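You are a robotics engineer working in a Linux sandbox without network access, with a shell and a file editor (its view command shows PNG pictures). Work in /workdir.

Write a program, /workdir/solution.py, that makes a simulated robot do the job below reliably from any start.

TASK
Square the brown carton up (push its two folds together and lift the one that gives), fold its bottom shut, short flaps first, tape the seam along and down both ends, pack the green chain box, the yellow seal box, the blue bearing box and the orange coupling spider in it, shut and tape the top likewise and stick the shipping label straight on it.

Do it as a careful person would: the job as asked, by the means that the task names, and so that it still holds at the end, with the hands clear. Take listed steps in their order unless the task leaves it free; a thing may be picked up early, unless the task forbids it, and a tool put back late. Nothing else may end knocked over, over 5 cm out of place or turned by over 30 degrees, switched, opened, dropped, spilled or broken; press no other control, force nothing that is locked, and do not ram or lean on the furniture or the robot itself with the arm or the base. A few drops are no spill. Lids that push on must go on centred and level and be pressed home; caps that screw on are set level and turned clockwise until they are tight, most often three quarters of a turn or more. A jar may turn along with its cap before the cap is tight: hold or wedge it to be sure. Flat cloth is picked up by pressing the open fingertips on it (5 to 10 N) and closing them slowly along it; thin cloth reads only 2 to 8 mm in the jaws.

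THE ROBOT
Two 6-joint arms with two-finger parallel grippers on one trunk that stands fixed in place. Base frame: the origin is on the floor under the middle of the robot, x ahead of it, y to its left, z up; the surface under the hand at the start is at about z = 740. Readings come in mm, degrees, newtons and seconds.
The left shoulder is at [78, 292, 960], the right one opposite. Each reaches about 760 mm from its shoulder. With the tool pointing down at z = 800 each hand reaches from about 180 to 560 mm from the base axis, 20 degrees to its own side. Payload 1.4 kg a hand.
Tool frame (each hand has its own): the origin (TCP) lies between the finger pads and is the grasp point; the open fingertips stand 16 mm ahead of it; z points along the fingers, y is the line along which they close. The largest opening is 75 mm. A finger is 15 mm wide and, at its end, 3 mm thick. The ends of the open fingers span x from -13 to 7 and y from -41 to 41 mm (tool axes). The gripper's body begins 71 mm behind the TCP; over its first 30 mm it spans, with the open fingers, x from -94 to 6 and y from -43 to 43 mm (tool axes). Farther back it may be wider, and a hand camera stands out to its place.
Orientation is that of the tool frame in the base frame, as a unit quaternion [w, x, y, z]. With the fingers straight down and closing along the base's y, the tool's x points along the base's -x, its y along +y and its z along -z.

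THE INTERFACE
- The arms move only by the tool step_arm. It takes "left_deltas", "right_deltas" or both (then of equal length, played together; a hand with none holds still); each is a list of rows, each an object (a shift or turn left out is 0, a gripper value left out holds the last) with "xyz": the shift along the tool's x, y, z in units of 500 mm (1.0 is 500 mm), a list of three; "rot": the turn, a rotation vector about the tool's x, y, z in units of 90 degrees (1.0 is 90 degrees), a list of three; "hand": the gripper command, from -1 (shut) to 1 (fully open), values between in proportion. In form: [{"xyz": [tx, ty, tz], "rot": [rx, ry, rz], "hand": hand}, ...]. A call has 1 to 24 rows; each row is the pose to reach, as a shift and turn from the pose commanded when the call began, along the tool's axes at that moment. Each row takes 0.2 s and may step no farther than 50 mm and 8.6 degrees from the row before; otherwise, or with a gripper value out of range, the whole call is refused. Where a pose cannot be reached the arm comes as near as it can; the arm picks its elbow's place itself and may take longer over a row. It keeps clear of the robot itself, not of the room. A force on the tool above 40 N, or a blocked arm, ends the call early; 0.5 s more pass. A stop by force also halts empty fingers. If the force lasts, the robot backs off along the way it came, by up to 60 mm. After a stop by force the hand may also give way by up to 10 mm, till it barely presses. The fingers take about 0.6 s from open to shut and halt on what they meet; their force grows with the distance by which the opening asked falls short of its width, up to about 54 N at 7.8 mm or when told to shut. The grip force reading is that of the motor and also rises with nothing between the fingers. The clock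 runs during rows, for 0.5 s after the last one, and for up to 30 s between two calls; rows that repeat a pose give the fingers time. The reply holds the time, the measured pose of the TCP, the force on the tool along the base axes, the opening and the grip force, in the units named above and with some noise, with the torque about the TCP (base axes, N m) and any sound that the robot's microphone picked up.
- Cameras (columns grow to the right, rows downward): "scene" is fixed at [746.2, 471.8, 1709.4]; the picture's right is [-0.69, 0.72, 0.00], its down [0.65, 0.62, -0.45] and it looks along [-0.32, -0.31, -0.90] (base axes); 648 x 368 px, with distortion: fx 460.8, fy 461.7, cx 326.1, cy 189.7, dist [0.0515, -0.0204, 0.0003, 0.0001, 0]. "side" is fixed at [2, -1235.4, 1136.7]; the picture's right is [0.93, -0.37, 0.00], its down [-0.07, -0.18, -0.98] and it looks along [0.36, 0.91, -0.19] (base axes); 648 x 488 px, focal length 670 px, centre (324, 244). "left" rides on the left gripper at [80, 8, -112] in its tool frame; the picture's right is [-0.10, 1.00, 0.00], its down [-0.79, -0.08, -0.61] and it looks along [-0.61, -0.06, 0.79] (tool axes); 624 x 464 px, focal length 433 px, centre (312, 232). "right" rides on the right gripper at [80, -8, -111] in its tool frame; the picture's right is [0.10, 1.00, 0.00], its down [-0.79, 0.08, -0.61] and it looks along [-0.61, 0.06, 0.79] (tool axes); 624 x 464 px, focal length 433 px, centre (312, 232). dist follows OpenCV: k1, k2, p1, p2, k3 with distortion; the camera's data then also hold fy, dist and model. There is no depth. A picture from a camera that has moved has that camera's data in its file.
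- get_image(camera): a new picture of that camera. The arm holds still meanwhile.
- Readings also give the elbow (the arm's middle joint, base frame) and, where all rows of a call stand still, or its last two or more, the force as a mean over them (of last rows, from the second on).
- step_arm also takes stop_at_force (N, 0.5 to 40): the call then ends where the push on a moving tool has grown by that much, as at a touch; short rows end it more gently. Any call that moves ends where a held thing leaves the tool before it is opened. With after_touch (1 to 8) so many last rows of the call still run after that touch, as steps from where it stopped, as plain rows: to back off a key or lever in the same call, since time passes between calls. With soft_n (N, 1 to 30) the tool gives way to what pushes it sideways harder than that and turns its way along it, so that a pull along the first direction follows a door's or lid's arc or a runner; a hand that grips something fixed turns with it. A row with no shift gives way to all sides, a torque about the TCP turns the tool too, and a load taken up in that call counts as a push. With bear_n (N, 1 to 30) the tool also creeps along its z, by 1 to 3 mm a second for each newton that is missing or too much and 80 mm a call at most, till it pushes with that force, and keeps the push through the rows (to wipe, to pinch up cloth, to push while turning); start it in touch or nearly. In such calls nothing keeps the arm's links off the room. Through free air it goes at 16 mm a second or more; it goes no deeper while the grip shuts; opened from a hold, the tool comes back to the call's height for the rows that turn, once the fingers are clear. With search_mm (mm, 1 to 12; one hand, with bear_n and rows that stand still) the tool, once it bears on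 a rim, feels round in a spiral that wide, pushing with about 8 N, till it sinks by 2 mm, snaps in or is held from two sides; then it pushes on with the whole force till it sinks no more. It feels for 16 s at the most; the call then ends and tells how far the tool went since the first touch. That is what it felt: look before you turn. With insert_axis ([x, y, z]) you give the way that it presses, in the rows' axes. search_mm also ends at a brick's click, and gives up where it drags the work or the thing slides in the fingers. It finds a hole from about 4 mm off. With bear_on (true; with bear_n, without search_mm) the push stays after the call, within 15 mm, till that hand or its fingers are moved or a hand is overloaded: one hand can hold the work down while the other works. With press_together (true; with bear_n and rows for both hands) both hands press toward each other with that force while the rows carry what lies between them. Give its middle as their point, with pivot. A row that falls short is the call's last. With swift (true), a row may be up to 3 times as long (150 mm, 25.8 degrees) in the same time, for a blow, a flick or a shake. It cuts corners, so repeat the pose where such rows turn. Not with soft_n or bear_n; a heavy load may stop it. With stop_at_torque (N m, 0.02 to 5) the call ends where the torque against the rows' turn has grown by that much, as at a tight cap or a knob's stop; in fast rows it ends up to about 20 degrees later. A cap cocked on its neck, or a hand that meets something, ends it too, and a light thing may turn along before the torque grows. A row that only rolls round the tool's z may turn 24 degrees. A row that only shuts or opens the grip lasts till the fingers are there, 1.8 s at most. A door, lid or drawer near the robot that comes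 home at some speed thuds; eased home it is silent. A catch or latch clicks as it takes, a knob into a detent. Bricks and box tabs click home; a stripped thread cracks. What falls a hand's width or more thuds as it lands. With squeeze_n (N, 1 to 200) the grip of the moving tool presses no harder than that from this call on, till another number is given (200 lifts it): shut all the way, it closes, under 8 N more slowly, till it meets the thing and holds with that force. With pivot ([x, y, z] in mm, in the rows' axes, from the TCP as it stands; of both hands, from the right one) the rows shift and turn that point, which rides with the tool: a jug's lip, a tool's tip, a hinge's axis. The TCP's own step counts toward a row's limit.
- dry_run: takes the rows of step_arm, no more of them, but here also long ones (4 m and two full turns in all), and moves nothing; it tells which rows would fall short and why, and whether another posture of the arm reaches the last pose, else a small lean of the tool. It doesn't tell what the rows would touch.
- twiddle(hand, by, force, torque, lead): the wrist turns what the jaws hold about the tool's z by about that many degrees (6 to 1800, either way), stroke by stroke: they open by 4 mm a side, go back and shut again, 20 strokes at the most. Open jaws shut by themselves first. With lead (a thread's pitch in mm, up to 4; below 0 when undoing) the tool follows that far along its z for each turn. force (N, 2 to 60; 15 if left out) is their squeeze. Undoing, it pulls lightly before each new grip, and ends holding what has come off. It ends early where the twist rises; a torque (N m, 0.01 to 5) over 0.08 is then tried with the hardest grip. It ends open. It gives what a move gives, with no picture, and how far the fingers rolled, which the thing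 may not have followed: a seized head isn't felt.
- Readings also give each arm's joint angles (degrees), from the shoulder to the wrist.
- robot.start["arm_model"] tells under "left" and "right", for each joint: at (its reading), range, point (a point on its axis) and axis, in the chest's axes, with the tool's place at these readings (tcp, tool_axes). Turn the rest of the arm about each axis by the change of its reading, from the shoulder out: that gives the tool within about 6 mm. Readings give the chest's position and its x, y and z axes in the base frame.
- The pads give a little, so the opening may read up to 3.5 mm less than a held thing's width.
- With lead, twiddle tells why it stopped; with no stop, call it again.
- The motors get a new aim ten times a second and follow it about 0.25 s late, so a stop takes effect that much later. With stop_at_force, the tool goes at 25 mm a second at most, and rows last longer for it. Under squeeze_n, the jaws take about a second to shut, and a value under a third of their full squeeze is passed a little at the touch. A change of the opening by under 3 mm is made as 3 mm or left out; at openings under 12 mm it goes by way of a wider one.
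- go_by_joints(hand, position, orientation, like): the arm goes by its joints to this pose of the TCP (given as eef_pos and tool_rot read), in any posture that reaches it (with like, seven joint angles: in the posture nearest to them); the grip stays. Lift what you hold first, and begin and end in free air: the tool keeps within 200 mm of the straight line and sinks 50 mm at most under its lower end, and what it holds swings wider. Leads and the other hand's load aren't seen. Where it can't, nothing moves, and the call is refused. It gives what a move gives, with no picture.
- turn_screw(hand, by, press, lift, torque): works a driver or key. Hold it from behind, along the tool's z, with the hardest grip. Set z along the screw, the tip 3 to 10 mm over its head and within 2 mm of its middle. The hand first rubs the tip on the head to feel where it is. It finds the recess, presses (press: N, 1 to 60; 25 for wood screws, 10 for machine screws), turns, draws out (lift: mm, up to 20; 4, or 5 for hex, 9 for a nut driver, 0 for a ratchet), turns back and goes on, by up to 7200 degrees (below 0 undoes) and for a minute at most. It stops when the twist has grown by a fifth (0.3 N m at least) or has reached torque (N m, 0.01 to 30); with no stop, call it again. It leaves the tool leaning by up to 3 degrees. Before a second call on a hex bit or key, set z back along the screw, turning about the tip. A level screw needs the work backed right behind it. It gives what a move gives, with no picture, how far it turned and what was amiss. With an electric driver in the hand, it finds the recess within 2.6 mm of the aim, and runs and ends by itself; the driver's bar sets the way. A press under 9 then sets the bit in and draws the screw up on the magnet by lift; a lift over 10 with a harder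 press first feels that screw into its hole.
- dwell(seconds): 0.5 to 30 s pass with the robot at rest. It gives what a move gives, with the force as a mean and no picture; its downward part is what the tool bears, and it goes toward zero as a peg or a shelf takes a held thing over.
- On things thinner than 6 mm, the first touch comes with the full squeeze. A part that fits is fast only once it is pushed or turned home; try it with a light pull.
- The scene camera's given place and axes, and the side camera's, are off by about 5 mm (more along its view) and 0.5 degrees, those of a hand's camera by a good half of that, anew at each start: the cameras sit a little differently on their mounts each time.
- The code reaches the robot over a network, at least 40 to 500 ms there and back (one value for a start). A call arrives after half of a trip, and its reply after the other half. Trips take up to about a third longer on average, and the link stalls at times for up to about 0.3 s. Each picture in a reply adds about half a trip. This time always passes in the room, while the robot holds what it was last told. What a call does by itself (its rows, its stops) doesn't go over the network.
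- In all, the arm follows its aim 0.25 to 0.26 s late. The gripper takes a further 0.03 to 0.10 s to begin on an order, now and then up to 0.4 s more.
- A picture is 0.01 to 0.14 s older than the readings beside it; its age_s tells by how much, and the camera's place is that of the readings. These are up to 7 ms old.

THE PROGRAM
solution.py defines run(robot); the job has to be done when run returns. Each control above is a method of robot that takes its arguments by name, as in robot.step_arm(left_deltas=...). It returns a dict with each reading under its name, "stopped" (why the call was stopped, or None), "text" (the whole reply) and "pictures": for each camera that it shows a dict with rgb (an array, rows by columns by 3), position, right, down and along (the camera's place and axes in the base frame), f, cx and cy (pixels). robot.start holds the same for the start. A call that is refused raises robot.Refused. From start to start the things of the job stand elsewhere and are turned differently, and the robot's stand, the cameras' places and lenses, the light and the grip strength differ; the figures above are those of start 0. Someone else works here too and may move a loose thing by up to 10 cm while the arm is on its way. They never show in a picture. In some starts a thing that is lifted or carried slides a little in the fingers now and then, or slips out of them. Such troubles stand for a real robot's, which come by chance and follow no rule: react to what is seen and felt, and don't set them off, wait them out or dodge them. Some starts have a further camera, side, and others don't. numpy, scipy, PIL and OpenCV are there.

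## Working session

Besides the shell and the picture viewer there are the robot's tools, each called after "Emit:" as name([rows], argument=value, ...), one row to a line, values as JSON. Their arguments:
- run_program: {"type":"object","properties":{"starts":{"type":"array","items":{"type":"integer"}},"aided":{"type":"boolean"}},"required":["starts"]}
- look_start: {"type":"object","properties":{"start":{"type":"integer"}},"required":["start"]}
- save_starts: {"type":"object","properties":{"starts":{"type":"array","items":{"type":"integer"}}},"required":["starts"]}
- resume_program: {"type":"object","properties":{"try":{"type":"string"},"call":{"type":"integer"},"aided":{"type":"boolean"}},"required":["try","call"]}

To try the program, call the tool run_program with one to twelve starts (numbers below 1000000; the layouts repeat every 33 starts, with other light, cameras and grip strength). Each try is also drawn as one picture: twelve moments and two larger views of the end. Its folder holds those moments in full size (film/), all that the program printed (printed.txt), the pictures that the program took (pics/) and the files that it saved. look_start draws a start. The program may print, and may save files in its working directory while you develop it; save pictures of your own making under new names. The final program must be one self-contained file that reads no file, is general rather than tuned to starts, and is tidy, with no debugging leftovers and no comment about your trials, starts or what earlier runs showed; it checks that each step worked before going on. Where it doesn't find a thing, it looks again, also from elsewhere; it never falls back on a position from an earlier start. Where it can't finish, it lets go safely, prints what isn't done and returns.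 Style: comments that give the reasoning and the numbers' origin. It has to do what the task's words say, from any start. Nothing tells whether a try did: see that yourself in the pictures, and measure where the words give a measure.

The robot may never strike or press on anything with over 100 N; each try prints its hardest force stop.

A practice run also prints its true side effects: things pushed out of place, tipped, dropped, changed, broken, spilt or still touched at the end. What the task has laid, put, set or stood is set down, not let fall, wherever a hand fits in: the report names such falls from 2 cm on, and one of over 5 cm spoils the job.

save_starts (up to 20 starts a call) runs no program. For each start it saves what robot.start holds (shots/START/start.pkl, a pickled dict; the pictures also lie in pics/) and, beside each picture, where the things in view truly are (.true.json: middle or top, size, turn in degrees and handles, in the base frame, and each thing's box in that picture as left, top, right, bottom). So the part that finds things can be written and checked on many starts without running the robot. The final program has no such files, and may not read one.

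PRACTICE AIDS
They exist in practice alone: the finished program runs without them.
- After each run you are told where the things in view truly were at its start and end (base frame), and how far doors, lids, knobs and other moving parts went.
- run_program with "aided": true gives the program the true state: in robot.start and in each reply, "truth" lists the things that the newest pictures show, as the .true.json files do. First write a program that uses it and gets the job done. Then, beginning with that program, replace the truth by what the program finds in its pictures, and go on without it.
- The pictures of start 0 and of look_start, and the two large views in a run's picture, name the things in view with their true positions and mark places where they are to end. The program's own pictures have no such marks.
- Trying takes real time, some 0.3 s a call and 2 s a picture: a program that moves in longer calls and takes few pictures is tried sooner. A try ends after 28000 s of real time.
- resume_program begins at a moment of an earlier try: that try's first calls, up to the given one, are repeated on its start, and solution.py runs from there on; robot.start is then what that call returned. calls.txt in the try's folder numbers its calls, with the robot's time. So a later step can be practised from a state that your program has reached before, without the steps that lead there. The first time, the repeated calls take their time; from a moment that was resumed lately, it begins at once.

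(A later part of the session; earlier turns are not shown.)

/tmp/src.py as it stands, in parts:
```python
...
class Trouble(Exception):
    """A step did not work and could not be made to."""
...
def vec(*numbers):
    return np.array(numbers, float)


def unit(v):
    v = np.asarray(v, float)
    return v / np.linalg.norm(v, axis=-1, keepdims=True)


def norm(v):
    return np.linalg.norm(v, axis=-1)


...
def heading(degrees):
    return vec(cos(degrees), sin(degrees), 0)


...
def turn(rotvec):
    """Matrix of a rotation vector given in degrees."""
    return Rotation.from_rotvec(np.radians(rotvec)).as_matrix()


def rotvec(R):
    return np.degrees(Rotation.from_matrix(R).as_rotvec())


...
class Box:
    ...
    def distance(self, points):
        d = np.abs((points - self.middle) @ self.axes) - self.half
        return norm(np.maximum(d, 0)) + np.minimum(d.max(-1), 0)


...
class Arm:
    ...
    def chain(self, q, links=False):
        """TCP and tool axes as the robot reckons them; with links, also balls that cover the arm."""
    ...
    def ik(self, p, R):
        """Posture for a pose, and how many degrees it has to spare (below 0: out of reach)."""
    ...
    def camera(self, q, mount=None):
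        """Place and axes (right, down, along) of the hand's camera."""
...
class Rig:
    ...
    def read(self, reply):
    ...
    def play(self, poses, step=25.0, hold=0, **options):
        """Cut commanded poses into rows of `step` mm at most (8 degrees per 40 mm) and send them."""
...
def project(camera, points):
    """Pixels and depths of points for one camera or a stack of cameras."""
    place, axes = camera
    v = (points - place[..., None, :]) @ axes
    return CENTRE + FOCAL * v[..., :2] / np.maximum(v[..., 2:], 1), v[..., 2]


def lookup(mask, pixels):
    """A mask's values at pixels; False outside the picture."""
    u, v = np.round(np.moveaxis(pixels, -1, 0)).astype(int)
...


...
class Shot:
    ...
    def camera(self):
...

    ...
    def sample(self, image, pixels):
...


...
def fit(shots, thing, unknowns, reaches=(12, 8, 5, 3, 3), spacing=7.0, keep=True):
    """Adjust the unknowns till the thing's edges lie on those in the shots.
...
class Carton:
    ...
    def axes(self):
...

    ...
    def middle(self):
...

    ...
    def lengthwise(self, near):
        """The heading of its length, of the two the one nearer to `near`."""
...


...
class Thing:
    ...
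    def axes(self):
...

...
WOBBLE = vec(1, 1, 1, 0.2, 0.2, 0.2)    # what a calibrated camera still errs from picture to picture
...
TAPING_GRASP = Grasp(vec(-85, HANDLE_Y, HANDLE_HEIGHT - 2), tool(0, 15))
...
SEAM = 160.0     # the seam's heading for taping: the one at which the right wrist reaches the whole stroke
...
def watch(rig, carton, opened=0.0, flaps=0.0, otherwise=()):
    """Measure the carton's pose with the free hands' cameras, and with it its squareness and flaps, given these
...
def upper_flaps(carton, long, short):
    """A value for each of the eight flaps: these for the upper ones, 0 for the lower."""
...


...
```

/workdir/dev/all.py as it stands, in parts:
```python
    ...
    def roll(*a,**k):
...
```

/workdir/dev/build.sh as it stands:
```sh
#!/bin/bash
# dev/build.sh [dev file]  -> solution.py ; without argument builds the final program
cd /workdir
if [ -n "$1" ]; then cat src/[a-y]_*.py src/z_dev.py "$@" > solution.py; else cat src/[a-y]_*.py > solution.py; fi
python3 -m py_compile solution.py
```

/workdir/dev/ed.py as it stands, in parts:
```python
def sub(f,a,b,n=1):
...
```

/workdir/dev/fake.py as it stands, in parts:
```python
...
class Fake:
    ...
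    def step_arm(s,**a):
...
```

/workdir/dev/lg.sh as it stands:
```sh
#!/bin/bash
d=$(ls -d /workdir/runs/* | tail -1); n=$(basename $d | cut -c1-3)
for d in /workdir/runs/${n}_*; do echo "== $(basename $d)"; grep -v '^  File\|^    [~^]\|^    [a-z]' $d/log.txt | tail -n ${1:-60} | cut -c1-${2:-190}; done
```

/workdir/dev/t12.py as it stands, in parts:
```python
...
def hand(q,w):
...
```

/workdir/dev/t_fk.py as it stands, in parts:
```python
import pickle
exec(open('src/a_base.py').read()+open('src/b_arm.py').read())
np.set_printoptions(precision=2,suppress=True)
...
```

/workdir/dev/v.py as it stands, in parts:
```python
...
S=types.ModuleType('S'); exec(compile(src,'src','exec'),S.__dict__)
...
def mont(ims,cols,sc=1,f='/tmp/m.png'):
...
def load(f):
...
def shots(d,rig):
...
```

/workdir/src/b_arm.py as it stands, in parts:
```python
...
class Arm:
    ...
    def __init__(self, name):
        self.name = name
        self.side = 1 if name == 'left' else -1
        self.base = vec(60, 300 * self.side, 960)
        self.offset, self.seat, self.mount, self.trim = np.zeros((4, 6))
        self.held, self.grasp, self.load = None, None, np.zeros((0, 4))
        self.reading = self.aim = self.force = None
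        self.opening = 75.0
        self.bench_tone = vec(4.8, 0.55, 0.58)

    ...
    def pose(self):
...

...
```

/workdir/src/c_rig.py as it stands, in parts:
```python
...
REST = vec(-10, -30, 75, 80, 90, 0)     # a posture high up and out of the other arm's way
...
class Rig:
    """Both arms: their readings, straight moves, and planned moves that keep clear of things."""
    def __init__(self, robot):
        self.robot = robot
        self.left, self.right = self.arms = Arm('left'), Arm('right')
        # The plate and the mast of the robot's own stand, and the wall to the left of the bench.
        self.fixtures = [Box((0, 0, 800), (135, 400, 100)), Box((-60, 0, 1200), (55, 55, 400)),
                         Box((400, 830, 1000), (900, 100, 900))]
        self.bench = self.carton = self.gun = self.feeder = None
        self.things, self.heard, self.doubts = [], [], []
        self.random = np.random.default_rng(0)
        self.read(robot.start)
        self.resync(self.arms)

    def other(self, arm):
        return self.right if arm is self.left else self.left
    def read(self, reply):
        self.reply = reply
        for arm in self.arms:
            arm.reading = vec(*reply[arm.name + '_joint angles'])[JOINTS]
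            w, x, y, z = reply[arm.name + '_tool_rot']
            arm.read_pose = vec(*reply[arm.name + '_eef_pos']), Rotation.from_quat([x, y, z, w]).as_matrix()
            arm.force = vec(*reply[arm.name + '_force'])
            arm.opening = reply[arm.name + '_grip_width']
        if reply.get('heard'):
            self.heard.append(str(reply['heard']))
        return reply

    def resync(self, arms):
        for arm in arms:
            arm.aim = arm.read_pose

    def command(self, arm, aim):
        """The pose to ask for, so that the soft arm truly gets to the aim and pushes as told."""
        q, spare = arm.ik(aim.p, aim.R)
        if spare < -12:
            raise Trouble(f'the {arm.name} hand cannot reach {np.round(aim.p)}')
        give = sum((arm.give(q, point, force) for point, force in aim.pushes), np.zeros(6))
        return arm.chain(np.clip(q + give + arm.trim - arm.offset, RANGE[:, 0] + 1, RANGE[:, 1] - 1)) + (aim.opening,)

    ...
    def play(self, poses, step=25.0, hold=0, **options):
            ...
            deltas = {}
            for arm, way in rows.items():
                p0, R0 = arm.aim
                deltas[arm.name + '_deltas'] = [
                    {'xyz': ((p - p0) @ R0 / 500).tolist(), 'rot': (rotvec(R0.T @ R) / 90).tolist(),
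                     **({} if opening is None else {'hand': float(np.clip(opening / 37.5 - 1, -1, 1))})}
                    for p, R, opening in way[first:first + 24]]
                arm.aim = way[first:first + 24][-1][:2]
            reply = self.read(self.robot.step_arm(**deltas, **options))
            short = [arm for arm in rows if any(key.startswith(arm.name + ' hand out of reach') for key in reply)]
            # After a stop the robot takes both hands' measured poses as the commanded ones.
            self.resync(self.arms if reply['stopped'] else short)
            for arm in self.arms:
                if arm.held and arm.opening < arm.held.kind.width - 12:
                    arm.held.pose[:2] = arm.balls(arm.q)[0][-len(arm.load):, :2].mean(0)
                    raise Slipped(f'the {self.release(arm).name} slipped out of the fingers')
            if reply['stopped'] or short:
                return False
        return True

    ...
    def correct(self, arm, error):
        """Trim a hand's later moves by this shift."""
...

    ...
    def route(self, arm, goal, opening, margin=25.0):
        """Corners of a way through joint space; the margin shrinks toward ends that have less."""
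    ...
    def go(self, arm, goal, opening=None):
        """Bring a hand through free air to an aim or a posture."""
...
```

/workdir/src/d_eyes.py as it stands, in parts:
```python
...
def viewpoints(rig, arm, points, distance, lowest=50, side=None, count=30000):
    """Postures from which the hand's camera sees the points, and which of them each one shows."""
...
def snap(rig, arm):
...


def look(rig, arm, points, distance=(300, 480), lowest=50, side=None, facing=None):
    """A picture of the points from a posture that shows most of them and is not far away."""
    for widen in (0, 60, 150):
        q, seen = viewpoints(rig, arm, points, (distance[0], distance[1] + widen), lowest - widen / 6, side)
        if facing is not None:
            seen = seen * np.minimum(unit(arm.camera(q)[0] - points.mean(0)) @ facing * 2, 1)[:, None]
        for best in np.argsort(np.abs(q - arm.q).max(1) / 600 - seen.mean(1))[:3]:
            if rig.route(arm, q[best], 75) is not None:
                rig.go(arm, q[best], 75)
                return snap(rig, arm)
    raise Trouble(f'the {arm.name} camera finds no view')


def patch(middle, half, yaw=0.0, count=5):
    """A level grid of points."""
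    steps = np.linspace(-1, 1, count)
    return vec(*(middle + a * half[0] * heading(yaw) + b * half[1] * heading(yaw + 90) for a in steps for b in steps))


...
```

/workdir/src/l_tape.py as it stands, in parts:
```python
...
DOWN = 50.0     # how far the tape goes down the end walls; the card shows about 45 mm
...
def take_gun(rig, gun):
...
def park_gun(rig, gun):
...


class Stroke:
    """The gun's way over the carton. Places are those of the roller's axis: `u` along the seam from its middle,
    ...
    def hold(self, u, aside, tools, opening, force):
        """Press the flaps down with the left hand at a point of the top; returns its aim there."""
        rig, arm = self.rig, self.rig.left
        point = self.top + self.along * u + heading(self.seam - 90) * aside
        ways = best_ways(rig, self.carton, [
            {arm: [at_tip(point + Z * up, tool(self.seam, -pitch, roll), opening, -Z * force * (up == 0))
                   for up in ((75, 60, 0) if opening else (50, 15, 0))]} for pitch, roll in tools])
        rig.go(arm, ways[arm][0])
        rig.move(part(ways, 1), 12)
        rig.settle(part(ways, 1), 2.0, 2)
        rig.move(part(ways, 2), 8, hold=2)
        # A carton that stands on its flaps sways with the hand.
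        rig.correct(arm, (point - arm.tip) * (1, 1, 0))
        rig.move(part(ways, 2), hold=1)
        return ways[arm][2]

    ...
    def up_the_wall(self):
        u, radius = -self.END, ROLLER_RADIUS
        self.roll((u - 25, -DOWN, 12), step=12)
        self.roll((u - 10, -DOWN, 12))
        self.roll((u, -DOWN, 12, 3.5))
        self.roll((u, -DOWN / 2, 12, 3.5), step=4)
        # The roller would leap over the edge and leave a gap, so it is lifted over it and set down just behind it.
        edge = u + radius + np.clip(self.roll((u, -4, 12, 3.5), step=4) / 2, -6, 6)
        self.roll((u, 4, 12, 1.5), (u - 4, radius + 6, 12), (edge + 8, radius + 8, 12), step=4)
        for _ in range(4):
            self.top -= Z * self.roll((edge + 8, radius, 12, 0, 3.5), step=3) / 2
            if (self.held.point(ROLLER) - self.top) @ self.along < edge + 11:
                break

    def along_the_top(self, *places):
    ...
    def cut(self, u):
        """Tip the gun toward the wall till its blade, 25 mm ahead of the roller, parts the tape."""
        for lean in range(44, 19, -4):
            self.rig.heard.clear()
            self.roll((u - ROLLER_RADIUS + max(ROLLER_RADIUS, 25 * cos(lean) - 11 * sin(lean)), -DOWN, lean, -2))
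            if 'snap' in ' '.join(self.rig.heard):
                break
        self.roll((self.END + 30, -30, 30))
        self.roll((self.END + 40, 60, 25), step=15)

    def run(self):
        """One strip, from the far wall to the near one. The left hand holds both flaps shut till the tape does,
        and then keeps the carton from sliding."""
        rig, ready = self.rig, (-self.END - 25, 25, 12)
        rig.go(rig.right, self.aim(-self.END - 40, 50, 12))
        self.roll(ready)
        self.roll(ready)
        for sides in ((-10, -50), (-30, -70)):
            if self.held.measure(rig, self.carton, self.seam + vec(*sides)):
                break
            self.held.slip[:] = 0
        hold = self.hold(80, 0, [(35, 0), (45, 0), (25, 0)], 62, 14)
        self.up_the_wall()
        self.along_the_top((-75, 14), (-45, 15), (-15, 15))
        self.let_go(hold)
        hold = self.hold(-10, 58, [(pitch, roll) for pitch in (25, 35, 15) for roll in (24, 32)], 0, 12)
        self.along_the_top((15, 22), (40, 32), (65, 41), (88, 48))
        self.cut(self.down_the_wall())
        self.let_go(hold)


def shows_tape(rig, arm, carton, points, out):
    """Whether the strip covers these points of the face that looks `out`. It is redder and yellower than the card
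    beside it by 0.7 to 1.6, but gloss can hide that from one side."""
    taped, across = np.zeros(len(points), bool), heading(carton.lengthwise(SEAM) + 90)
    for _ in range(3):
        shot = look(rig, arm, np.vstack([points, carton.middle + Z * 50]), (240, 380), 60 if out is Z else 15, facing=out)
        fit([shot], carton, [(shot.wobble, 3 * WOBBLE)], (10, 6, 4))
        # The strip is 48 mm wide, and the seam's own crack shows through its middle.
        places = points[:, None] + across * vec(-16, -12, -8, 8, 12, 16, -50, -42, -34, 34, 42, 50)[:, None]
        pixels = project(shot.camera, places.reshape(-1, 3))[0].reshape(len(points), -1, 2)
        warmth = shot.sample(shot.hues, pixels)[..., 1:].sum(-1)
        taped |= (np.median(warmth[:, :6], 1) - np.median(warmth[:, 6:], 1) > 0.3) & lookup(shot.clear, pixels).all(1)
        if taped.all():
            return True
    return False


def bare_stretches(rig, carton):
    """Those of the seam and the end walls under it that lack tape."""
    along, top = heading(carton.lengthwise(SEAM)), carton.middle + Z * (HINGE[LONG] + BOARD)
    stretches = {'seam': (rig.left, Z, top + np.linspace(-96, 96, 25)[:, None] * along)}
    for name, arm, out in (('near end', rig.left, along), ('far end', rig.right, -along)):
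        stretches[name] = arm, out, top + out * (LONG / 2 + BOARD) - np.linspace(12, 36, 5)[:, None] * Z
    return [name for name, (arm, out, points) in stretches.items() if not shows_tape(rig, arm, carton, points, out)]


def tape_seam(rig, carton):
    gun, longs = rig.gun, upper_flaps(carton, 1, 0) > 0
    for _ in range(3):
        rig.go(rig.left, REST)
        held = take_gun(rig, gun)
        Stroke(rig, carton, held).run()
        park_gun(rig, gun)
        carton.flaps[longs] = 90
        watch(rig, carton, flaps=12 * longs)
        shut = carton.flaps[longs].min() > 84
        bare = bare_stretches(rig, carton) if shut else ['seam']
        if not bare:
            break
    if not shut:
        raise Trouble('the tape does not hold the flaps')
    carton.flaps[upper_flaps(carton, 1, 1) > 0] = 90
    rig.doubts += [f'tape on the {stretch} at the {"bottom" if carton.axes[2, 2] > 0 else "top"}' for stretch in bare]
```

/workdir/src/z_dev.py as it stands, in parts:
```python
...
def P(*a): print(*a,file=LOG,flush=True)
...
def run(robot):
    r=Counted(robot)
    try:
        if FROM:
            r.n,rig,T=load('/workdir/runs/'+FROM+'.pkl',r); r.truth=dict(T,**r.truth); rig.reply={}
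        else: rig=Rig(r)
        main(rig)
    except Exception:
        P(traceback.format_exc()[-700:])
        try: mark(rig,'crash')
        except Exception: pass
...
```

```bash
cd /workdir && cat dev/ed.py dev/v.py | head -80; grep -v '^  File' runs/063_start17/log.txt | cut -c1-260 | tail -20; sed -n '/^66[0-9]/p;/^67[0-9]/p' runs/063_start17/trace.txt | cut -c1-170
```

```text
def sub(f,a,b,n=1):
    s=open('/workdir/src/'+f).read(); assert s.count(a)>=1,(f,a); s=s.replace(a,b) if n==0 else s.replace(a,b,n); open('/workdir/src/'+f,'w').write(s)
def cut(f,a,b,new):
    """replace from the start of a up to the start of b (b None: the end)"""
    s=open('/workdir/src/'+f).read(); i=s.index(a); j=len(s) if b is None else s.index(b,i); open('/workdir/src/'+f,'w').write(s[:i]+new+s[j:])
import sys,os,pickle,glob,types,numpy as np,cv2
src=''.join(open(f).read() for f in sorted(glob.glob('/workdir/src/[a-y]_*.py')))
S=types.ModuleType('S'); exec(compile(src,'src','exec'),S.__dict__)
open('/tmp/src.py','w').write(src)
np.set_printoptions(precision=1,suppress=True,linewidth=200)
def pk(f):
    f=open(f,'rb'); L=[]
    while True:
        try: L.append(pickle.load(f))
        except EOFError: return L
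def q_of(arm,pc):
    # joint readings from the picture's own camera data
    place=np.array(pc['position']); A=np.array([pc['right'],pc['down'],pc['along']]).T
    q0=np.array([0,0,100,70,90,0.]); c,a=arm.camera(q0,np.zeros(6)); p,R=arm.fk(q0)
    tool=A@a.T@R
    return arm.ik(place-tool@(R.T@(c-p)),tool)[0]
def draw(shot,blocks,col=(0,255,255),im=None,sp=4):
    im=shot.rgb.copy() if im is None else im
    cam=shot.camera; i,l,n=blocks.edges(shot,cam,sp)
    if len(i):
        for u,v in S.project(cam,blocks.place(i,l))[0]: im[int(round(v)),int(round(u))]=col
    return im
def mont(ims,cols,sc=1,f='/tmp/m.png'):
    ims=[cv2.resize(i,None,fx=sc,fy=sc,interpolation=cv2.INTER_AREA if sc<1 else cv2.INTER_CUBIC) for i in ims]
    h=max(i.shape[0] for i in ims); w=max(i.shape[1] for i in ims)
    M=np.zeros((h*((len(ims)+cols-1)//cols),w*cols,3),np.uint8)
    for j,i in enumerate(ims): M[h*(j//cols):h*(j//cols)+i.shape[0],w*(j%cols):w*(j%cols)+i.shape[1]]=i
    cv2.imwrite(f,M[...,::-1])
NOB=(np.zeros((1,3)),np.zeros(1))
def over(d):
    sh,cal,c0,c,T=pickle.load(open(f'/workdir/runs/{d}/over.pkl','rb')); arms={h:S.Arm(h) for h in('left','right')}
    for a,k in zip(arms.values(),cal): a.offset,a.seat,a.mount,a.bench_tone=k
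    return arms,[S.Shot(arms[h],q,rgb,hid) for h,q,rgb,hid in sh],c,T
def ortho(shots,low,high,cell,z,yaw=0,org=(0,0),mode='median'):
    pl=S.Plan(low,high,cell); P=np.dstack([pl.xy@S.turn(S.Z*yaw)[:2,:2].T+org,np.full(pl.xy.shape[:2],z)]); L=[]
    for s in shots:
        uv=S.project(s.camera,P.reshape(-1,3))[0].reshape(pl.xy.shape); im=np.float32(s.sample(s.rgb,uv)); im[~S.lookup(s.clear,uv)]=np.nan; L.append(im)
    import warnings; warnings.simplefilter('ignore')
    return np.ascontiguousarray(np.uint8(np.nan_to_num(np.nanmedian(L,0)))[::-1,::-1])
import json
def truth(st):
    T={}
    for f in sorted(glob.glob(f'/workdir/shots/{st}/pics/*.true.json')):
        j=json.load(open(f)); j=j if isinstance(j,list) else next(v for v in j.values() if isinstance(v,list))
        T.update({t['name']:t for t in j})
    return T
def layout(st):
    """a Rig with the true layout of a start (bench edges and card guessed)"""
    from fake import Fake
    T=truth(st); rig=S.Rig(Fake(st)); c=T.get('carton leaflet')
    B=json.load(open('/workdir/dev/benches.json')).get(str(st))
    rig.bench=S.Bench(*B[:3]); x,y,yaw=B[3:]; ax=S.turn(S.Z*yaw); le=ax@S.turn(S.Y*26)
    rig.fixtures+=[S.Box(S.vec(x,y,740)+le@S.vec(15,0,150),(20,215,152),le),S.Box(S.vec(x,y,740)+ax@S.vec(115,0,60),(85,215,60),ax)]
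    for n in ('tape gun','label feeder',*S.GOODS):
        t=S.Thing(n); tt=T[{'tape gun':'red tape gun','label feeder':'shipping label'}.get(n,n)]
        t.pose[:]=*tt.get('centre',tt.get('top'))[:2],tt['yaw']+90*('label' in n)
        if n=='tape gun': t.pose[:2]+=(t.axes@[30.5,9.5,0])[:2]
        rig.things.append(t)
    tt=T['brown carton']; rig.things.append(S.Carton((*(np.array(tt['centre'][:2])+75*S.heading(tt['yaw'])[:2]),tt['yaw'])))
    return rig
def load(f):
    u=pickle.Unpickler(open('/workdir/runs/'+f+'.pkl','rb')); u.persistent_load=lambda k: None if k=='ROBOT' else getattr(S,k); return u.load()[1]
def shots(d,rig):
    return {n:S.Shot(getattr(rig,h),q,cv2.imdecode(j,1),hid) for n,h,q,j,hid in pk(f'/workdir/runs/{d}/shots.pkl')}
 ! 683 /main/attempt/tape_seam/srun/let_go/move  {'left hand out of reach, approached as fa': 'row 1 (row 1: the arm would meet the other arm; short by 6.0 mm and 1.0 degrees)'}
   stroke 706 -145/10/-41 -122/6/-49 -123/1/-28 -119/2/-3 -112/0/19 -103/-6/5 -82/0/4* -54/4/3* -24/1/3* 8/1/4** 35/-4/4*
          60/-9/5** 83/-13/4* 96/-12/4* 119/-20/-28 124/-8/-37 112/-4/-25* 111/0/-23 111/1/-33 111/1/-49* 112/4/-50 112/2/-51 112/1/-52S 150/-1/-37 166/-4/52
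   put 714 [ 655. -375.  -70.]
   watch 718 0.70 [442.4  16.4 156.6] op[88.7] [90 90 90 90 55 91 90 92] | bbf=90 btf=90 fbf=90 ftf=90 lbf=90 ltf=93 lw=88 rbf=90 rtf=94
   sight 721 tape g True 0.79 [ 682.4 -381.6  -73.3] ([669, -345, 769], -73.0)
   pick 721 tape g False g75
   sight 723 tape g True 0.63 [ 691.7 -372.   -72.8] ([669, -345, 769], -73.0)
   sight 731 tape g True 0.61 [ 639.2 -387.4  -64.1] ([631, -348, 769], -64.0)
 in tape_seam
    held = take_gun(rig, gun)
    set_aside(rig, rig.right, gun, carrying_grasps(), round_the_spot(rig), [TAPING_GRASP])
    ~~~~~~~~~^^^^^^^^^^^^^^^^^^^^^^^^^^^^^^^^^^^^^^^^^^^^^^^^^^^^^^^^^^^^^^^^^^^^^^^^^^^^^
    draw_near(rig, arm, thing, grasps[:60])
    ~~~~~~~~~^^^^^^^^^^^^^^^^^^^^^^^^^^^^^^
    r=f(*a,**k); P('  ',name,a[0].robot.n if isinstance(a[0],Rig) else '',show(r,*a,**k)); return r
                                                                          ~~~~^^^^^^^^^^
TypeError: <lambda>() takes 4 positional arguments but 5 were given

MARK crash 732 t=1313 real=251
660 1163 main/main/attempt/tape_seam/srun/go L[ 257  339 1240] F[0 0 1] g74 R[ 638 -149 1080] F[ 2  0 -4] g22  
661 1165 main/main/attempt/tape_seam/srun/go L[ 257  339 1240] F[ 0 -1  2] g74 R[ 585  -35 1117] F[ 0  0 -5] g22  
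662 1167 main/main/attempt/tape_seam/srun/roll/roll/move L[ 257  339 1240] F[1 0 1] g74 R[ 570  -30 1094] F[ 4  1 -3] g22  
663 1168 main/main/attempt/tape_seam/srun/roll/roll/move L[ 257  339 1240] F[0 0 1] g74 R[ 570  -30 1093] F[ 4  1 -4] g22  
664 1172 main/main/attempt/tape_seam/srun/measure/measure/look/go L[ 400  197 1011] F[0 0 2] g74 R[ 570  -30 1093] F[ 3  0 -4] g22  
666 1174 main/main/attempt/tape_seam/srun/measure/measure/look/go L[ 391  203 1062] F[ 1  0 -1] g74 R[ 570  -30 1093] F[ 5  1 -4] g22  
668 1181 main/main/attempt/tape_seam/srun/hold/go L[368  48 947] F[0 0 1] g62 R[ 570  -30 1093] F[ 3  2 -4] g22  
669 1182 main/main/attempt/tape_seam/srun/hold/move L[368  49 933] F[ 0 -1  0] g62 R[ 570  -30 1093] F[ 4  0 -3] g22  
670 1183 main/main/attempt/tape_seam/srun/hold/settle/move L[371  50 931] F[-2  1  0] g62 R[ 570  -30 1093] F[ 4  1 -3] g22  
671 1186 main/main/attempt/tape_seam/srun/hold/move L[360  59 863] F[-5  4 24] g62 R[ 570  -30 1093] F[ 3  0 -4] g22  
672 1187 main/main/attempt/tape_seam/srun/hold/move L[362  57 868] F[-4  3 18] g62 R[ 565  -32 1080] F[ 0  0 -3] g22 stopped in row 2 (left hand): the force on the tool p
673 1189 main/main/attempt/tape_seam/srun/up_the_wall/roll/roll/move L[362  57 868] F[-4  4 19] g62 R[ 572  -25 1043] F[-1  0 -4] g22  
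674 1190 main/main/attempt/tape_seam/srun/up_the_wall/roll/roll/move L[363  57 868] F[-5  4 19] g62 R[ 554  -22 1032] F[ 3  1 -5] g22  
675 1193 main/main/attempt/tape_seam/srun/up_the_wall/roll/roll/move L[363  57 868] F[-5  4 19] g62 R[ 533  -16 1024] F[ 5 -1 -4] g22  
676 1195 main/main/attempt/tape_seam/srun/up_the_wall/roll/roll/move L[363  57 868] F[-4  4 19] g62 R[ 531  -20 1045] F[ 2 -1 -6] g22  
677 1197 main/main/attempt/tape_seam/srun/up_the_wall/roll/roll/move L[363  57 868] F[-4  6 18] g62 R[ 528  -20 1070] F[ 3 -1 -3] g22  
678 1201 main/main/attempt/tape_seam/srun/up_the_wall/roll/roll/move L[363  57 868] F[-5  4 19] g62 R[ 519  -19 1093] F[ 2  0 -4] g22  
679 1204 main/main/attempt/tape_seam/srun/up_the_wall/roll/roll/move L[363  57 868] F[-4  5 17] g62 R[ 514  -18 1079] F[ 2  0 -2] g22  
```

```bash
cd /workdir && for r in 049_start17 053_start17; do echo == $r; grep -h 'roll\|measure' runs/$r/log.txt | head -14 | cut -c1-120; done; grep -h 'measure' runs/063_start17/log.txt; ls runs/064_start17/pics | head -20; cat runs/064_start17/log.txt | cut -c1-200 | tail
```

```text
== 049_start17
== 053_start17
 ! 586 main/fold_short_flaps/move stopped in row 4 (right hand): the held thing left the tool; the comma {'stopped in ro
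     roll 661 [-145, 25, 12] [-146, -2, 26] 0
     roll 662 [-145, 25, 12] [-145, 0, 25] 0
   measure 666 True 0.72 [-6.   3.3 -2.9  0.7 -3.5 -2.8]
     roll 671 [-145, -50, 12] [-144, 1, -46] 0
     roll 672 [-130, -50, 12] [-130, -1, -52] 0
     roll 673 [-120, -50, 12, 4] [-125, 2, -49] -10 rip
     roll 674 [-120, -25, 12, 4] [-124, 2, -26] -10 rip, rip
     roll 675 [-120, -4, 12, 4] [-120, 2, -5] -6 rip
     roll 676 [-94, 12, 13, 0, 4] [-86, -6, 5] 7 rip
     roll 677 [-75, 12, 14, 0, 4] [-75, -2, 4] 7
     roll 678 [-45, 12, 15, 0, 4] [-51, 5, 5] -1 rip, rip
     roll 679 [-15, 12, 15, 0, 4] [-20, 0, 4] 1 rip
     roll 685 [15, 12, 22, 0, 4] [17, 4, 5] -2 rip, rip
   measure 667 True 0.73 [-5.8 -4.3  0.5  1.9  0.7  0.6]
809_left.json
809_left.png
811_left.json
811_left.png
813_left.json
813_left.png
815_left.json
815_left.png
819_right.json
819_right.png
821_right.json
821_right.png
823_right.json
823_right.png
   shows_tape 738 False
   shows_tape 740 True
   shows_tape 747 False
   bare_stretches 747 ['seam', 'far end']
['seam', 'far end']
```

```bash
cd /workdir && cat > /tmp/t.py <<'E'
import sys; sys.path.insert(0,'dev')
from v import *
rig=load('063_start17/crash'); c=rig.things[-1]; c.flaps[:]=90
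sh=shots('064_start17',rig); print(list(sh))
ims=[]
along=S.heading(c.lengthwise(160)); top=c.middle+S.Z*(50.5+3.4); across=S.heading(c.lengthwise(160)+90)
points=top+np.linspace(-96,96,25)[:,None]*along
for n in list(sh)[:3]:
    shot=sh[n]; print(S.fit([shot],c,[(shot.wobble,3*S.WOBBLE)],(10,6,4)))
    places=points[:,None]+across*S.vec(-16,-12,-8,8,12,16,-50,-42,-34,34,42,50)[:,None]
    px=S.project(shot.camera,places.reshape(-1,3))[0].reshape(len(points),-1,2)
    h=shot.sample(shot.hues,px)
    d=np.median(h[:,:6],1)-np.median(h[:,6:],1)
    print(n,np.round(shot.camera[0]-top)); print(np.round(d[:,0],1)); print(np.round(d[:,1:].sum(1),1)); print(S.lookup(shot.clear,px).all(1)*1)
    im=shot.rgb.copy()
    for u,v in px.reshape(-1,2): 
        if 0<=u<623 and 0<=v<463: im[int(v),int(u)]=(0,255,255)
    ims.append(im[:330])
mont(ims,2,0.9)
E
python3 /tmp/t.py
```

```text
[734, 736, 738, 740, 743, 745, 747]
0.5714285714285714
734 [-104.  102.  260.]
[-0.2 -0.2 -0.2 -0.2 -0.2 -0.2 -0.2 -0.2 -0.2 -0.2 -0.2 -0.2 -0.1 -0.1 -0.1 -0.1 -0.1 -0.1 -0.1 -0.  -0.  -0.   0.   0.   0. ]
[1.4 1.3 1.2 1.2 1.2 1.2 1.2 1.1 1.1 1.1 1.  1.  1.  0.9 0.8 0.8 0.7 0.7 0.6 0.5 0.4 0.3 0.2 0.2 0. ]
[0 1 1 1 1 1 1 1 1 1 1 1 1 1 1 1 1 1 1 1 0 0 0 0 0]
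0.6875
736 [-103.   82.  249.]
[-0.2 -0.2 -0.2 -0.2 -0.2 -0.2 -0.2 -0.2 -0.2 -0.2 -0.2 -0.2 -0.1 -0.1 -0.1 -0.1 -0.1 -0.  -0.   0.   0.   0.1  0.1  0.1  0.1]
[ 1.1  1.3  1.3  1.2  1.2  1.2  1.1  1.1  1.   1.   1.   0.9  0.9  0.8  0.7  0.7  0.6  0.4  0.2  0.1 -0.1 -0.2 -0.3 -0.3 -0.4]
[0 0 1 1 1 1 1 1 1 1 1 1 1 1 1 1 1 1 0 0 0 0 0 0 0]
0.6398104265402843
738 [-111.   87.  247.]
[-0.3 -0.3 -0.2 -0.2 -0.2 -0.2 -0.2 -0.2 -0.2 -0.2 -0.2 -0.2 -0.1 -0.2 -0.1 -0.1 -0.1 -0.1 -0.1 -0.  -0.   0.   0.   0.1  0.1]
[ 1.4  1.4  1.3  1.3  1.2  1.2  1.2  1.2  1.1  1.1  1.1  1.   0.9  0.9  0.8  0.8  0.7  0.6  0.5  0.3  0.2  0.  -0.1 -0.2 -0.3]
[0 0 1 1 1 1 1 1 1 1 1 1 1 1 1 1 1 1 0 0 1 0 0 0 0]
```

View /tmp/m.png

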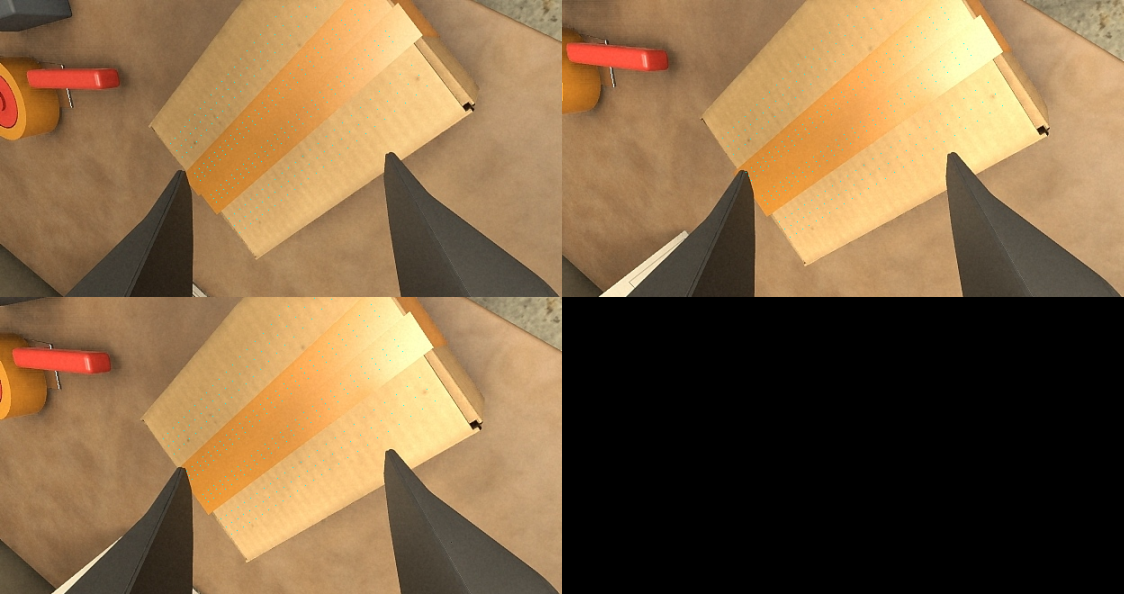

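```bash
cd /workdir && cat > /tmp/e.py <<'E'
import sys; sys.path.insert(0,'dev')
from ed import *
cut('d_eyes.py','def look(','def patch(','''def look(rig, arm, points, distance=(300, 480), lowest=50, side=None, facing=None, unlike=()):
    """A picture of the points from a posture that shows most of them and is not far away. It may be wanted from
    a `side`, square to a face that is `facing` some way, or from elsewhere than the shots `unlike`."""
    for widen in (0, 60, 150):
        q, seen = viewpoints(rig, arm, points, (distance[0], distance[1] + widen), lowest - widen / 6, side)
        views, worth = unit(arm.camera(q)[0] - points.mean(0)), seen.mean(1)
        if facing is not None:
            worth = worth * np.minimum(views @ facing * 2, 1)
        for shot in unlike:
            worth = worth * np.clip(norm(views - unit(shot.camera[0] - points.mean(0))) * 2, 0.3, 1)
        for best in np.argsort(np.abs(q - arm.q).max(1) / 600 - worth)[:3]:
            if rig.route(arm, q[best], 75) is not None:
                rig.go(arm, q[best], 75)
                return snap(rig, arm)
    raise Trouble(f'the {arm.name} camera finds no view')


''')
cut('l_tape.py','def shows_tape(','def bare_stretches(','''def shows_tape(rig, arm, carton, points, out):
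    """Whether the strip covers these points of the face that looks `out`. It is redder and yellower than the card
    beside it by 0.7 to 1.6, but gloss can hide that from one side."""
    across, shots = heading(carton.lengthwise(SEAM) + 90), []
    while len(points) and len(shots) < 4:
        # The strip is 48 mm wide, and the seam's own crack shows through its middle.
        places = points[:, None] + across * vec(-16, -12, -8, 8, 12, 16, -50, -42, -34, 34, 42, 50)[:, None]
        shot = look(rig, arm, np.vstack([*places[:, [6, 11]], carton.middle + Z * 50]), (260, 400),
                    50 if out is Z else 15, facing=out, unlike=shots)
        fit([shot], carton, [(shot.wobble, 3 * WOBBLE)], (10, 6, 4))
        pixels = project(shot.camera, places.reshape(-1, 3))[0].reshape(len(points), -1, 2)
        warmth = shot.sample(shot.hues, pixels)[..., 1:].sum(-1)
        taped = (np.median(warmth[:, :6], 1) - np.median(warmth[:, 6:], 1) > 0.3) & lookup(shot.clear, pixels).all(1)
        points, shots = points[~taped], shots + [shot]
    return not len(points)


''')
cut('l_tape.py','def tape_seam(',None,'''def tape_seam(rig, carton):
    gun, longs = rig.gun, upper_flaps(carton, 1, 0) > 0
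    for _ in range(3):
        rig.go(rig.left, REST)
        held = take_gun(rig, gun)
        Stroke(rig, carton, held).run()
        park_gun(rig, gun)
        carton.flaps[longs] = 90
        watch(rig, carton)
        bare = bare_stretches(rig, carton)
        if not bare:
            break
        if 'seam' in bare:
            watch(rig, carton, flaps=12 * longs)
    if carton.flaps[longs].max() < 80:
        raise Trouble('the tape does not hold the flaps')
    carton.flaps[upper_flaps(carton, 1, 1) > 0] = 90
    rig.doubts += [f'tape on the {stretch} at the {"bottom" if carton.axes[2, 2] > 0 else "top"}' for stretch in bare]
''')
sub('l_tape.py','''        rig.correct(arm, (point - arm.tip) * (1, 1, 0))
''','''        # Where the fingers stop higher than planned, the stiff arm would press too hard.
        rig.correct(arm, np.clip((point - arm.tip) * (1, 1, -1), (-30, -30, -5), (30, 30, 5)))
''')
sub('l_tape.py','''        # A carton that stands on its flaps sways with the hand.
        # Where the fingers stop higher than planned, the stiff arm would press too hard.
''','''        # A carton that stands on its flaps sways with the hand, and fingers that stop too high press too hard.
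''')
sub('l_tape.py','62, 14)','62, 17)')
sub('l_tape.py','''        self.roll((u, -DOWN, 12, 3.5))
        self.roll((u, -DOWN / 2, 12, 3.5), step=4)
''','''        # The wall is up to 10 mm from where it is reckoned; the tape is heard ripping off the roll once it sticks.
        self.rig.heard.clear()
        for u in u + vec(0, 4, 8, 12, 16):
            self.roll((u, -DOWN, 12, 3.5))
            if self.rig.hears('rip'):
                break
        u += 2
        self.roll((u, -DOWN / 2, 12, 3.5), step=4)
''')
sub('l_tape.py','''            if 'snap' in ' '.join(self.rig.heard):''','''            if self.rig.hears('snap'):''')
sub('c_rig.py','''    def resync(self, arms):''','''    def hears(self, sound):
        return any(sound in heard for heard in self.heard)

    def resync(self, arms):''')
E
python3 /tmp/e.py && grep -n 'spy(.draw_near' dev/all.py && sed -n '/def up_the_wall/,/def along/p' src/l_tape.py
```

```text
3:spy('draw_near',lambda r,rig,a,t,g:t.name)
    def up_the_wall(self):
        u, radius = -self.END, ROLLER_RADIUS
        self.roll((u - 25, -DOWN, 12), step=12)
        self.roll((u - 10, -DOWN, 12))
        # The wall is up to 10 mm from where it is reckoned; the tape is heard ripping off the roll once it sticks.
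        self.rig.heard.clear()
        for u in u + vec(0, 4, 8, 12, 16):
            self.roll((u, -DOWN, 12, 3.5))
            if self.rig.hears('rip'):
                break
        u += 2
        self.roll((u, -DOWN / 2, 12, 3.5), step=4)
        # The roller would leap over the edge and leave a gap, so it is lifted over it and set down just behind it.
        edge = u + radius + np.clip(self.roll((u, -4, 12, 3.5), step=4) / 2, -6, 6)
        self.roll((u, 4, 12, 1.5), (u - 4, radius + 6, 12), (edge + 8, radius + 8, 12), step=4)
        for _ in range(4):
            self.top -= Z * self.roll((edge + 8, radius, 12, 0, 3.5), step=3) / 2
            if (self.held.point(ROLLER) - self.top) @ self.along < edge + 11:
                break

    def along_the_top(self, *places):
```

```bash
cd /workdir && sed -n '/^70[6-9]/p;/^71[0-4]/p' runs/063_start17/trace.txt | sed 's/main\/main\/attempt\///; s/L\[[^R]*R/R/' | cut -c1-190; python3 - <<'E'
import sys; sys.path.insert(0,'dev')
from v import *
rig=load('063_start17/crash'); a=rig.right
aim=S.TAPING_GRASP.aim(S.vec(655,-375,740),S.turn(S.Z*-70)); q,sp=a.ik(aim.p,aim.R); print(aim.p,q,sp,a.chain(q-a.offset)[0])
E
```

```text
706 1256 tape_seam/srun/let_go/move R[ 216  104 1121] F[ 0  0 -6] g22  
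707 1262 tape_seam/park_gun/put/go R[ 594 -111  987] F[-3 -2 -5] g22  
708 1265 tape_seam/park_gun/put/go R[ 635 -281  838] F[-4  0 -4] g22  
709 1266 tape_seam/park_gun/put/move R[ 638 -281  793] F[-7 -1 -3] g22  
710 1268 tape_seam/park_gun/put/settle/move R[ 642 -288  810] F[ 4  1 -4] g22  
711 1268 tape_seam/park_gun/put/settle/move R[ 638 -291  810] F[ 4  0 -4] g22  
712 1270 tape_seam/park_gun/put/move R[ 640 -290  798] F[-6 -2 -3] g22  
713 1272 tape_seam/park_gun/put/grip R[ 645 -297  804] F[ 0 -1 -1] g49  
714 1273 tape_seam/park_gun/put/shift R[ 642 -297  868] F[ 0  0 -1] g49  
[ 601.5 -304.   766. ] [   8.6   69.7   48.8   59.5  104.  -101.8] 16.21434477100523 [ 616.7 -293.9  771.6]
```

```bash
cd /workdir && cat > dev/s12.py <<'E'
def main(rig):
    a=rig.right; p0,R0=a.chain(vec(10,40,80,60,90,-60))
    def show(t): P(t,rig.robot.t,a.read_pose[0]-p0,rotvec(R0.T@a.read_pose[1]))
    rig.play({a:[(p0,R0,None)]},hold=2); show('rows')
    def gbj(p,R):
        x,y,z,w=Rotation.from_matrix(R).as_quat()
        r=rig.read(rig.robot.go_by_joints(hand='right',position=p.tolist(),orientation=[w,x,y,z],like=np.insert(a.reading,2,0).tolist())); a.aim=p,R; return r
    r=gbj(p0,R0); show('gbj same'); P(r['text'][:900])
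    for k in range(2):
        rig.play({a:[(p0+(0,0,60),R0,None),(p0,R0,None)]},hold=2); show('rows again')
        gbj(*a.read_pose); show('gbj read')
        rig.play({a:[(p0+(0,0,60),R0,None),(p0,R0,None)]},hold=2); show('rows again')
    # a false belief of the commanded pose
    a.aim=(p0+(10,0,10),R0@turn(X*3))
    rig.play({a:[(p0+(0,0,60),R0,None),(p0,R0,None)]},hold=2); show('drifted')
    gbj(*a.read_pose); show('gbj read')
    rig.play({a:[(p0+(0,0,60),R0,None),(p0,R0,None)]},hold=2); show('rows again')
E
dev/build.sh dev/s12.py
```

```text
(no output)
```

Emit:
run_program(starts=[17], aided=true)

```text
start 17: the program ran to its end; ended at 20 s after 11 calls; force stops 0; side effects: none; picture: runs/065_start17/film.png
truly, at the start (base frame, mm): brown carton middle [461.0, 97.0, 742.0], turned -66.0 degrees; green chain box middle [470.0, 394.0, 752.0], turned 174.0 degrees; brown carton inside top [421.0, 79.0, 818.0], turned -66.0 degrees; yellow seal box middle [598.0, 308.0, 755.0], turned -13.0 degrees; blue bearing box middle [627.0, 459.0, 750.0], turned -10.0 degrees; orange coupling spider middle [653.0, 94.0, 749.0], turned -169.0 degrees; shipping label middle [478.0, -413.0, 815.0], turned -58.0 degrees; brown carton back bottom flap middle [442.0, -76.0, 751.0], turned to 0.0 degrees (shut 90.0, open 0.0); brown carton front bottom flap middle [380.0, 61.0, 742.0], turned to 0.0 degrees (shut 90.0, open 0.0); brown carton left bottom flap middle [371.0, 90.0, 748.0], turned to 0.0 degrees (shut 90.0, open 0.0); brown carton right bottom flap middle [458.0, -102.0, 744.0], turned to -0.0 degrees (shut 90.0, open 0.0); brown carton back wall middle [523.0, -39.0, 751.0], turned to 178.0 degrees (shut 90.0, open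 0.0); brown carton left wall middle [449.0, 125.0, 748.0], turned to 2.0 degrees (shut 90.0, open 0.0); red tape gun middle [506.0, -234.0, 769.0], turned -2.0 degrees; brown carton back top flap middle [604.0, -2.0, 751.0], turned to 0.0 degrees (shut 90.0, open 0.0); brown carton left top flap middle [526.0, 160.0, 748.0], turned to 0.0 degrees (shut 90.0, open 0.0)
truly, at the end (base frame, mm): brown carton middle [461.0, 97.0, 742.0], turned -66.0 degrees; green chain box middle [470.0, 394.0, 752.0], turned 174.0 degrees; brown carton inside top [421.0, 79.0, 818.0], turned -66.0 degrees; yellow seal box middle [598.0, 308.0, 755.0], turned -13.0 degrees; blue bearing box middle [627.0, 459.0, 750.0], turned -10.0 degrees; orange coupling spider middle [653.0, 94.0, 749.0], turned -169.0 degrees; shipping label middle [478.0, -413.0, 815.0], turned -58.0 degrees; red tape gun middle [506.0, -234.0, 769.0], turned -2.0 degrees; label feeder middle [500.0, -399.0, 777.0], turned -58.0 degrees; brown carton right bottom flap middle [458.0, -102.0, 744.0], turned to -0.0 degrees (shut 90.0, open 0.0); brown carton back bottom flap middle [442.0, -76.0, 751.0], turned to 0.0 degrees (shut 90.0, open 0.0); brown carton right wall middle [536.0, -67.0, 744.0], turned to 2.0 degrees (shut 90.0, open 0.0); brown carton back wall middle [523.0, -39.0, 751.0], turned to 178.0 degrees (shut 90.0, open 0.0); brown carton right top flap middle [613.0, -31.0, 744.0], turned to -0.0 degrees (shut 90.0, open 0.0); brown carton back top flap middle [604.0, -2.0, 751.0], turned to 0.0 degrees (shut 90.0, open 0.0); brown carton front bottom flap middle [380.0, 61.0, 742.0], turned to 0.0 degrees (shut 90.0, open 0.0)
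truly, parts that move: brown carton back bottom flap turns from 90 (shut) to 0 (open) degrees: 0 at the start, 0 to 0 on the way, 0 at the end; brown carton front bottom flap turns from 90 (shut) to 0 (open) degrees: 0 at the start, 0 to 0 on the way, 0 at the end; brown carton left bottom flap turns from 90 (shut) to 0 (open) degrees: 0 at the start, 0 to 0 on the way, 0 at the end; brown carton right bottom flap turns from 90 (shut) to 0 (open) degrees: -0 at the start, -0 to -0 on the way, -0 at the end; brown carton back wall turns from 90 (shut) to 0 (open) degrees: 178 at the start, 178 to 178 on the way, 178 at the end; brown carton left wall turns from 90 (shut) to 0 (open) degrees: 2 at the start, 2 to 2 on the way, 2 at the end; brown carton back top flap turns from 90 (shut) to 0 (open) degrees: 0 at the start, 0 to 0 on the way, 0 at the end; brown carton left top flap turns from 90 (shut) to 0 (open) degrees: 0 at the start, 0 to 0 on the way, 0 at the end
```

```bash
cd /workdir && dev/lg.sh 50 150 | grep -v '^left\|^chest\|^right_'
```

```text
== 065_start17
rows 3.8 [-0.8  0.3  2.4] [ 0.2 -0.  -0. ]
gbj same 4.5 [-1.   0.2  1. ] [-0.1  0.1  0.1]
time_s: 4.5
rows again 6.7 [-0.5  0.2  1.1] [ 0.2 -0.   0.1]
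gbj read 7.5 [-0.7  0.1  1.4] [ 0.2 -0.   0.1]
rows again 9.7 [-1.2  0.4  2.8] [ 0.2 -0.  -0. ]
rows again 11.8 [-0.2 -0.4  2.1] [ 0.2 -0.   0.2]
gbj read 12.6 [-0.4 -0.4  2.5] [ 0.2 -0.   0.2]
rows again 14.7 [-1.4 -0.2  2.6] [ 0.2 -0.   0.1]
drifted 16.9 [-10.1   0.2  -7.1] [-2.9  0.1 -0.1]
gbj read 17.6 [-10.   -0.2  -6.7] [-2.9  0.1  0. ]
rows again 19.8 [-1.2  0.4  0. ] [-0.4 -0.2 -0.3]
```

```bash
cd /workdir && cat > /tmp/e.py <<'E'
import sys; sys.path.insert(0,'dev')
from ed import *
sub('c_rig.py','''        self.resync(self.arms)

''','''        for arm in self.arms:
            arm.aim = arm.read_pose

''')
cut('c_rig.py','    def resync(self, arms):','    def command(','''    def anchor(self, arm):
        """Rows count from the commanded pose. A stop sets that to a measured one, which is then known only to
        within the arm's sag; a move by joints to where the hand is makes it exact again."""
        p, R = arm.read_pose
        x, y, z, w = Rotation.from_matrix(R).as_quat()
        try:
            self.read(self.robot.go_by_joints(hand=arm.name, position=p.tolist(), orientation=[w, x, y, z],
                                              like=np.insert(arm.reading, 2, 0).tolist()))
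            arm.aim, arm.adrift = (p, R), False
        except self.robot.Refused:
            pass

''')
sub('c_rig.py','''            reply = self.read(self.robot.step_arm(**deltas, **options))
''','''            idle = {arm: arm.read_pose for arm in self.arms if arm not in rows}
            reply = self.read(self.robot.step_arm(**deltas, **options))
''')
sub('c_rig.py','''            self.resync(self.arms if reply['stopped'] else short)
''','''            for arm in self.arms if reply['stopped'] else short:
                arm.aim, arm.adrift = idle.get(arm, arm.read_pose), True
''')
sub('c_rig.py','''        for _ in range(3):
            corners = self.route(''','''        for _ in range(3):
            if arm.adrift:
                self.anchor(arm)
            corners = self.route(''')
sub('b_arm.py','''        self.opening = 75.0
''','''        self.opening, self.adrift = 75.0, False
''')
sub('l_tape.py','self.along_the_top((-75, 14), (-45, 15), (-15, 15))','self.along_the_top((-75, 14), (-48, 14), (-21, 14))')
sub('l_tape.py','self.along_the_top((15, 22), (40, 32)','self.along_the_top((10, 22), (38, 32)')
sub('z_dev.py',"rig.reply={}\n        else","rig.reply={}\n            for a in rig.arms: a.adrift=getattr(a,'adrift',True)\n        else")
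E
python3 /tmp/e.py && grep -n resync src/*.py; dev/build.sh dev/all.py dev/s10.py
```

```text
(no output)
```

Emit:
resume_program(try="053_start17", call=648, aided=true)

```text
start 17: the program ran to its end; ended at 1579 s after 210 calls; force stops 2, the hardest at 59 N; side effects: none; picture: runs/066_start17/film.png
truly, at the start (base frame, mm): brown carton middle [461.0, 97.0, 742.0], turned -66.0 degrees; green chain box middle [470.0, 394.0, 752.0], turned 174.0 degrees; brown carton inside top [421.0, 79.0, 818.0], turned -66.0 degrees; yellow seal box middle [598.0, 308.0, 755.0], turned -13.0 degrees; blue bearing box middle [627.0, 459.0, 750.0], turned -10.0 degrees; orange coupling spider middle [653.0, 94.0, 749.0], turned -169.0 degrees; shipping label middle [478.0, -413.0, 815.0], turned -58.0 degrees; brown carton back bottom flap middle [442.0, -76.0, 751.0], turned to 0.0 degrees (shut 90.0, open 0.0); brown carton front bottom flap middle [380.0, 61.0, 742.0], turned to 0.0 degrees (shut 90.0, open 0.0); brown carton left bottom flap middle [371.0, 90.0, 748.0], turned to 0.0 degrees (shut 90.0, open 0.0); brown carton right bottom flap middle [458.0, -102.0, 744.0], turned to -0.0 degrees (shut 90.0, open 0.0); brown carton back wall middle [523.0, -39.0, 751.0], turned to 178.0 degrees (shut 90.0, open 0.0); brown carton left wall middle [449.0, 125.0, 748.0], turned to 2.0 degrees (shut 90.0, open 0.0); red tape gun middle [506.0, -234.0, 769.0], turned -2.0 degrees; brown carton back top flap middle [604.0, -2.0, 751.0], turned to 0.0 degrees (shut 90.0, open 0.0); brown carton left top flap middle [526.0, 160.0, 748.0], turned to 0.0 degrees (shut 90.0, open 0.0)
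truly, at the end (base frame, mm): brown carton middle [394.0, 80.0, 792.0], turned 42.0 degrees; shipping label middle [471.0, 7.0, 845.0], turned -48.0 degrees
truly, parts that move: brown carton back bottom flap turns from 90 (shut) to 0 (open) degrees: 0 at the start, 0 to 90 on the way, 90 at the end; brown carton front bottom flap turns from 90 (shut) to 0 (open) degrees: 0 at the start, 0 to 90 on the way, 90 at the end; brown carton left bottom flap turns from 90 (shut) to 0 (open) degrees: 0 at the start, 0 to 89.7 on the way, 89.7 at the end; brown carton right bottom flap turns from 90 (shut) to 0 (open) degrees: -0 at the start, -0 to 89.7 on the way, 89.7 at the end; brown carton back wall turns from 90 (shut) to 0 (open) degrees: 178 at the start, 91.6 to 178 on the way, 91.6 at the end; brown carton left wall turns from 90 (shut) to 0 (open) degrees: 2 at the start, 2 to 88.4 on the way, 88.4 at the end; brown carton back top flap turns from 90 (shut) to 0 (open) degrees: 0 at the start, 0 to 90.6 on the way, 90.4 at the end; brown carton left top flap turns from 90 (shut) to 0 (open) degrees: 0 at the start, 0 to 93.1 on the way, 91.5 at the end
```

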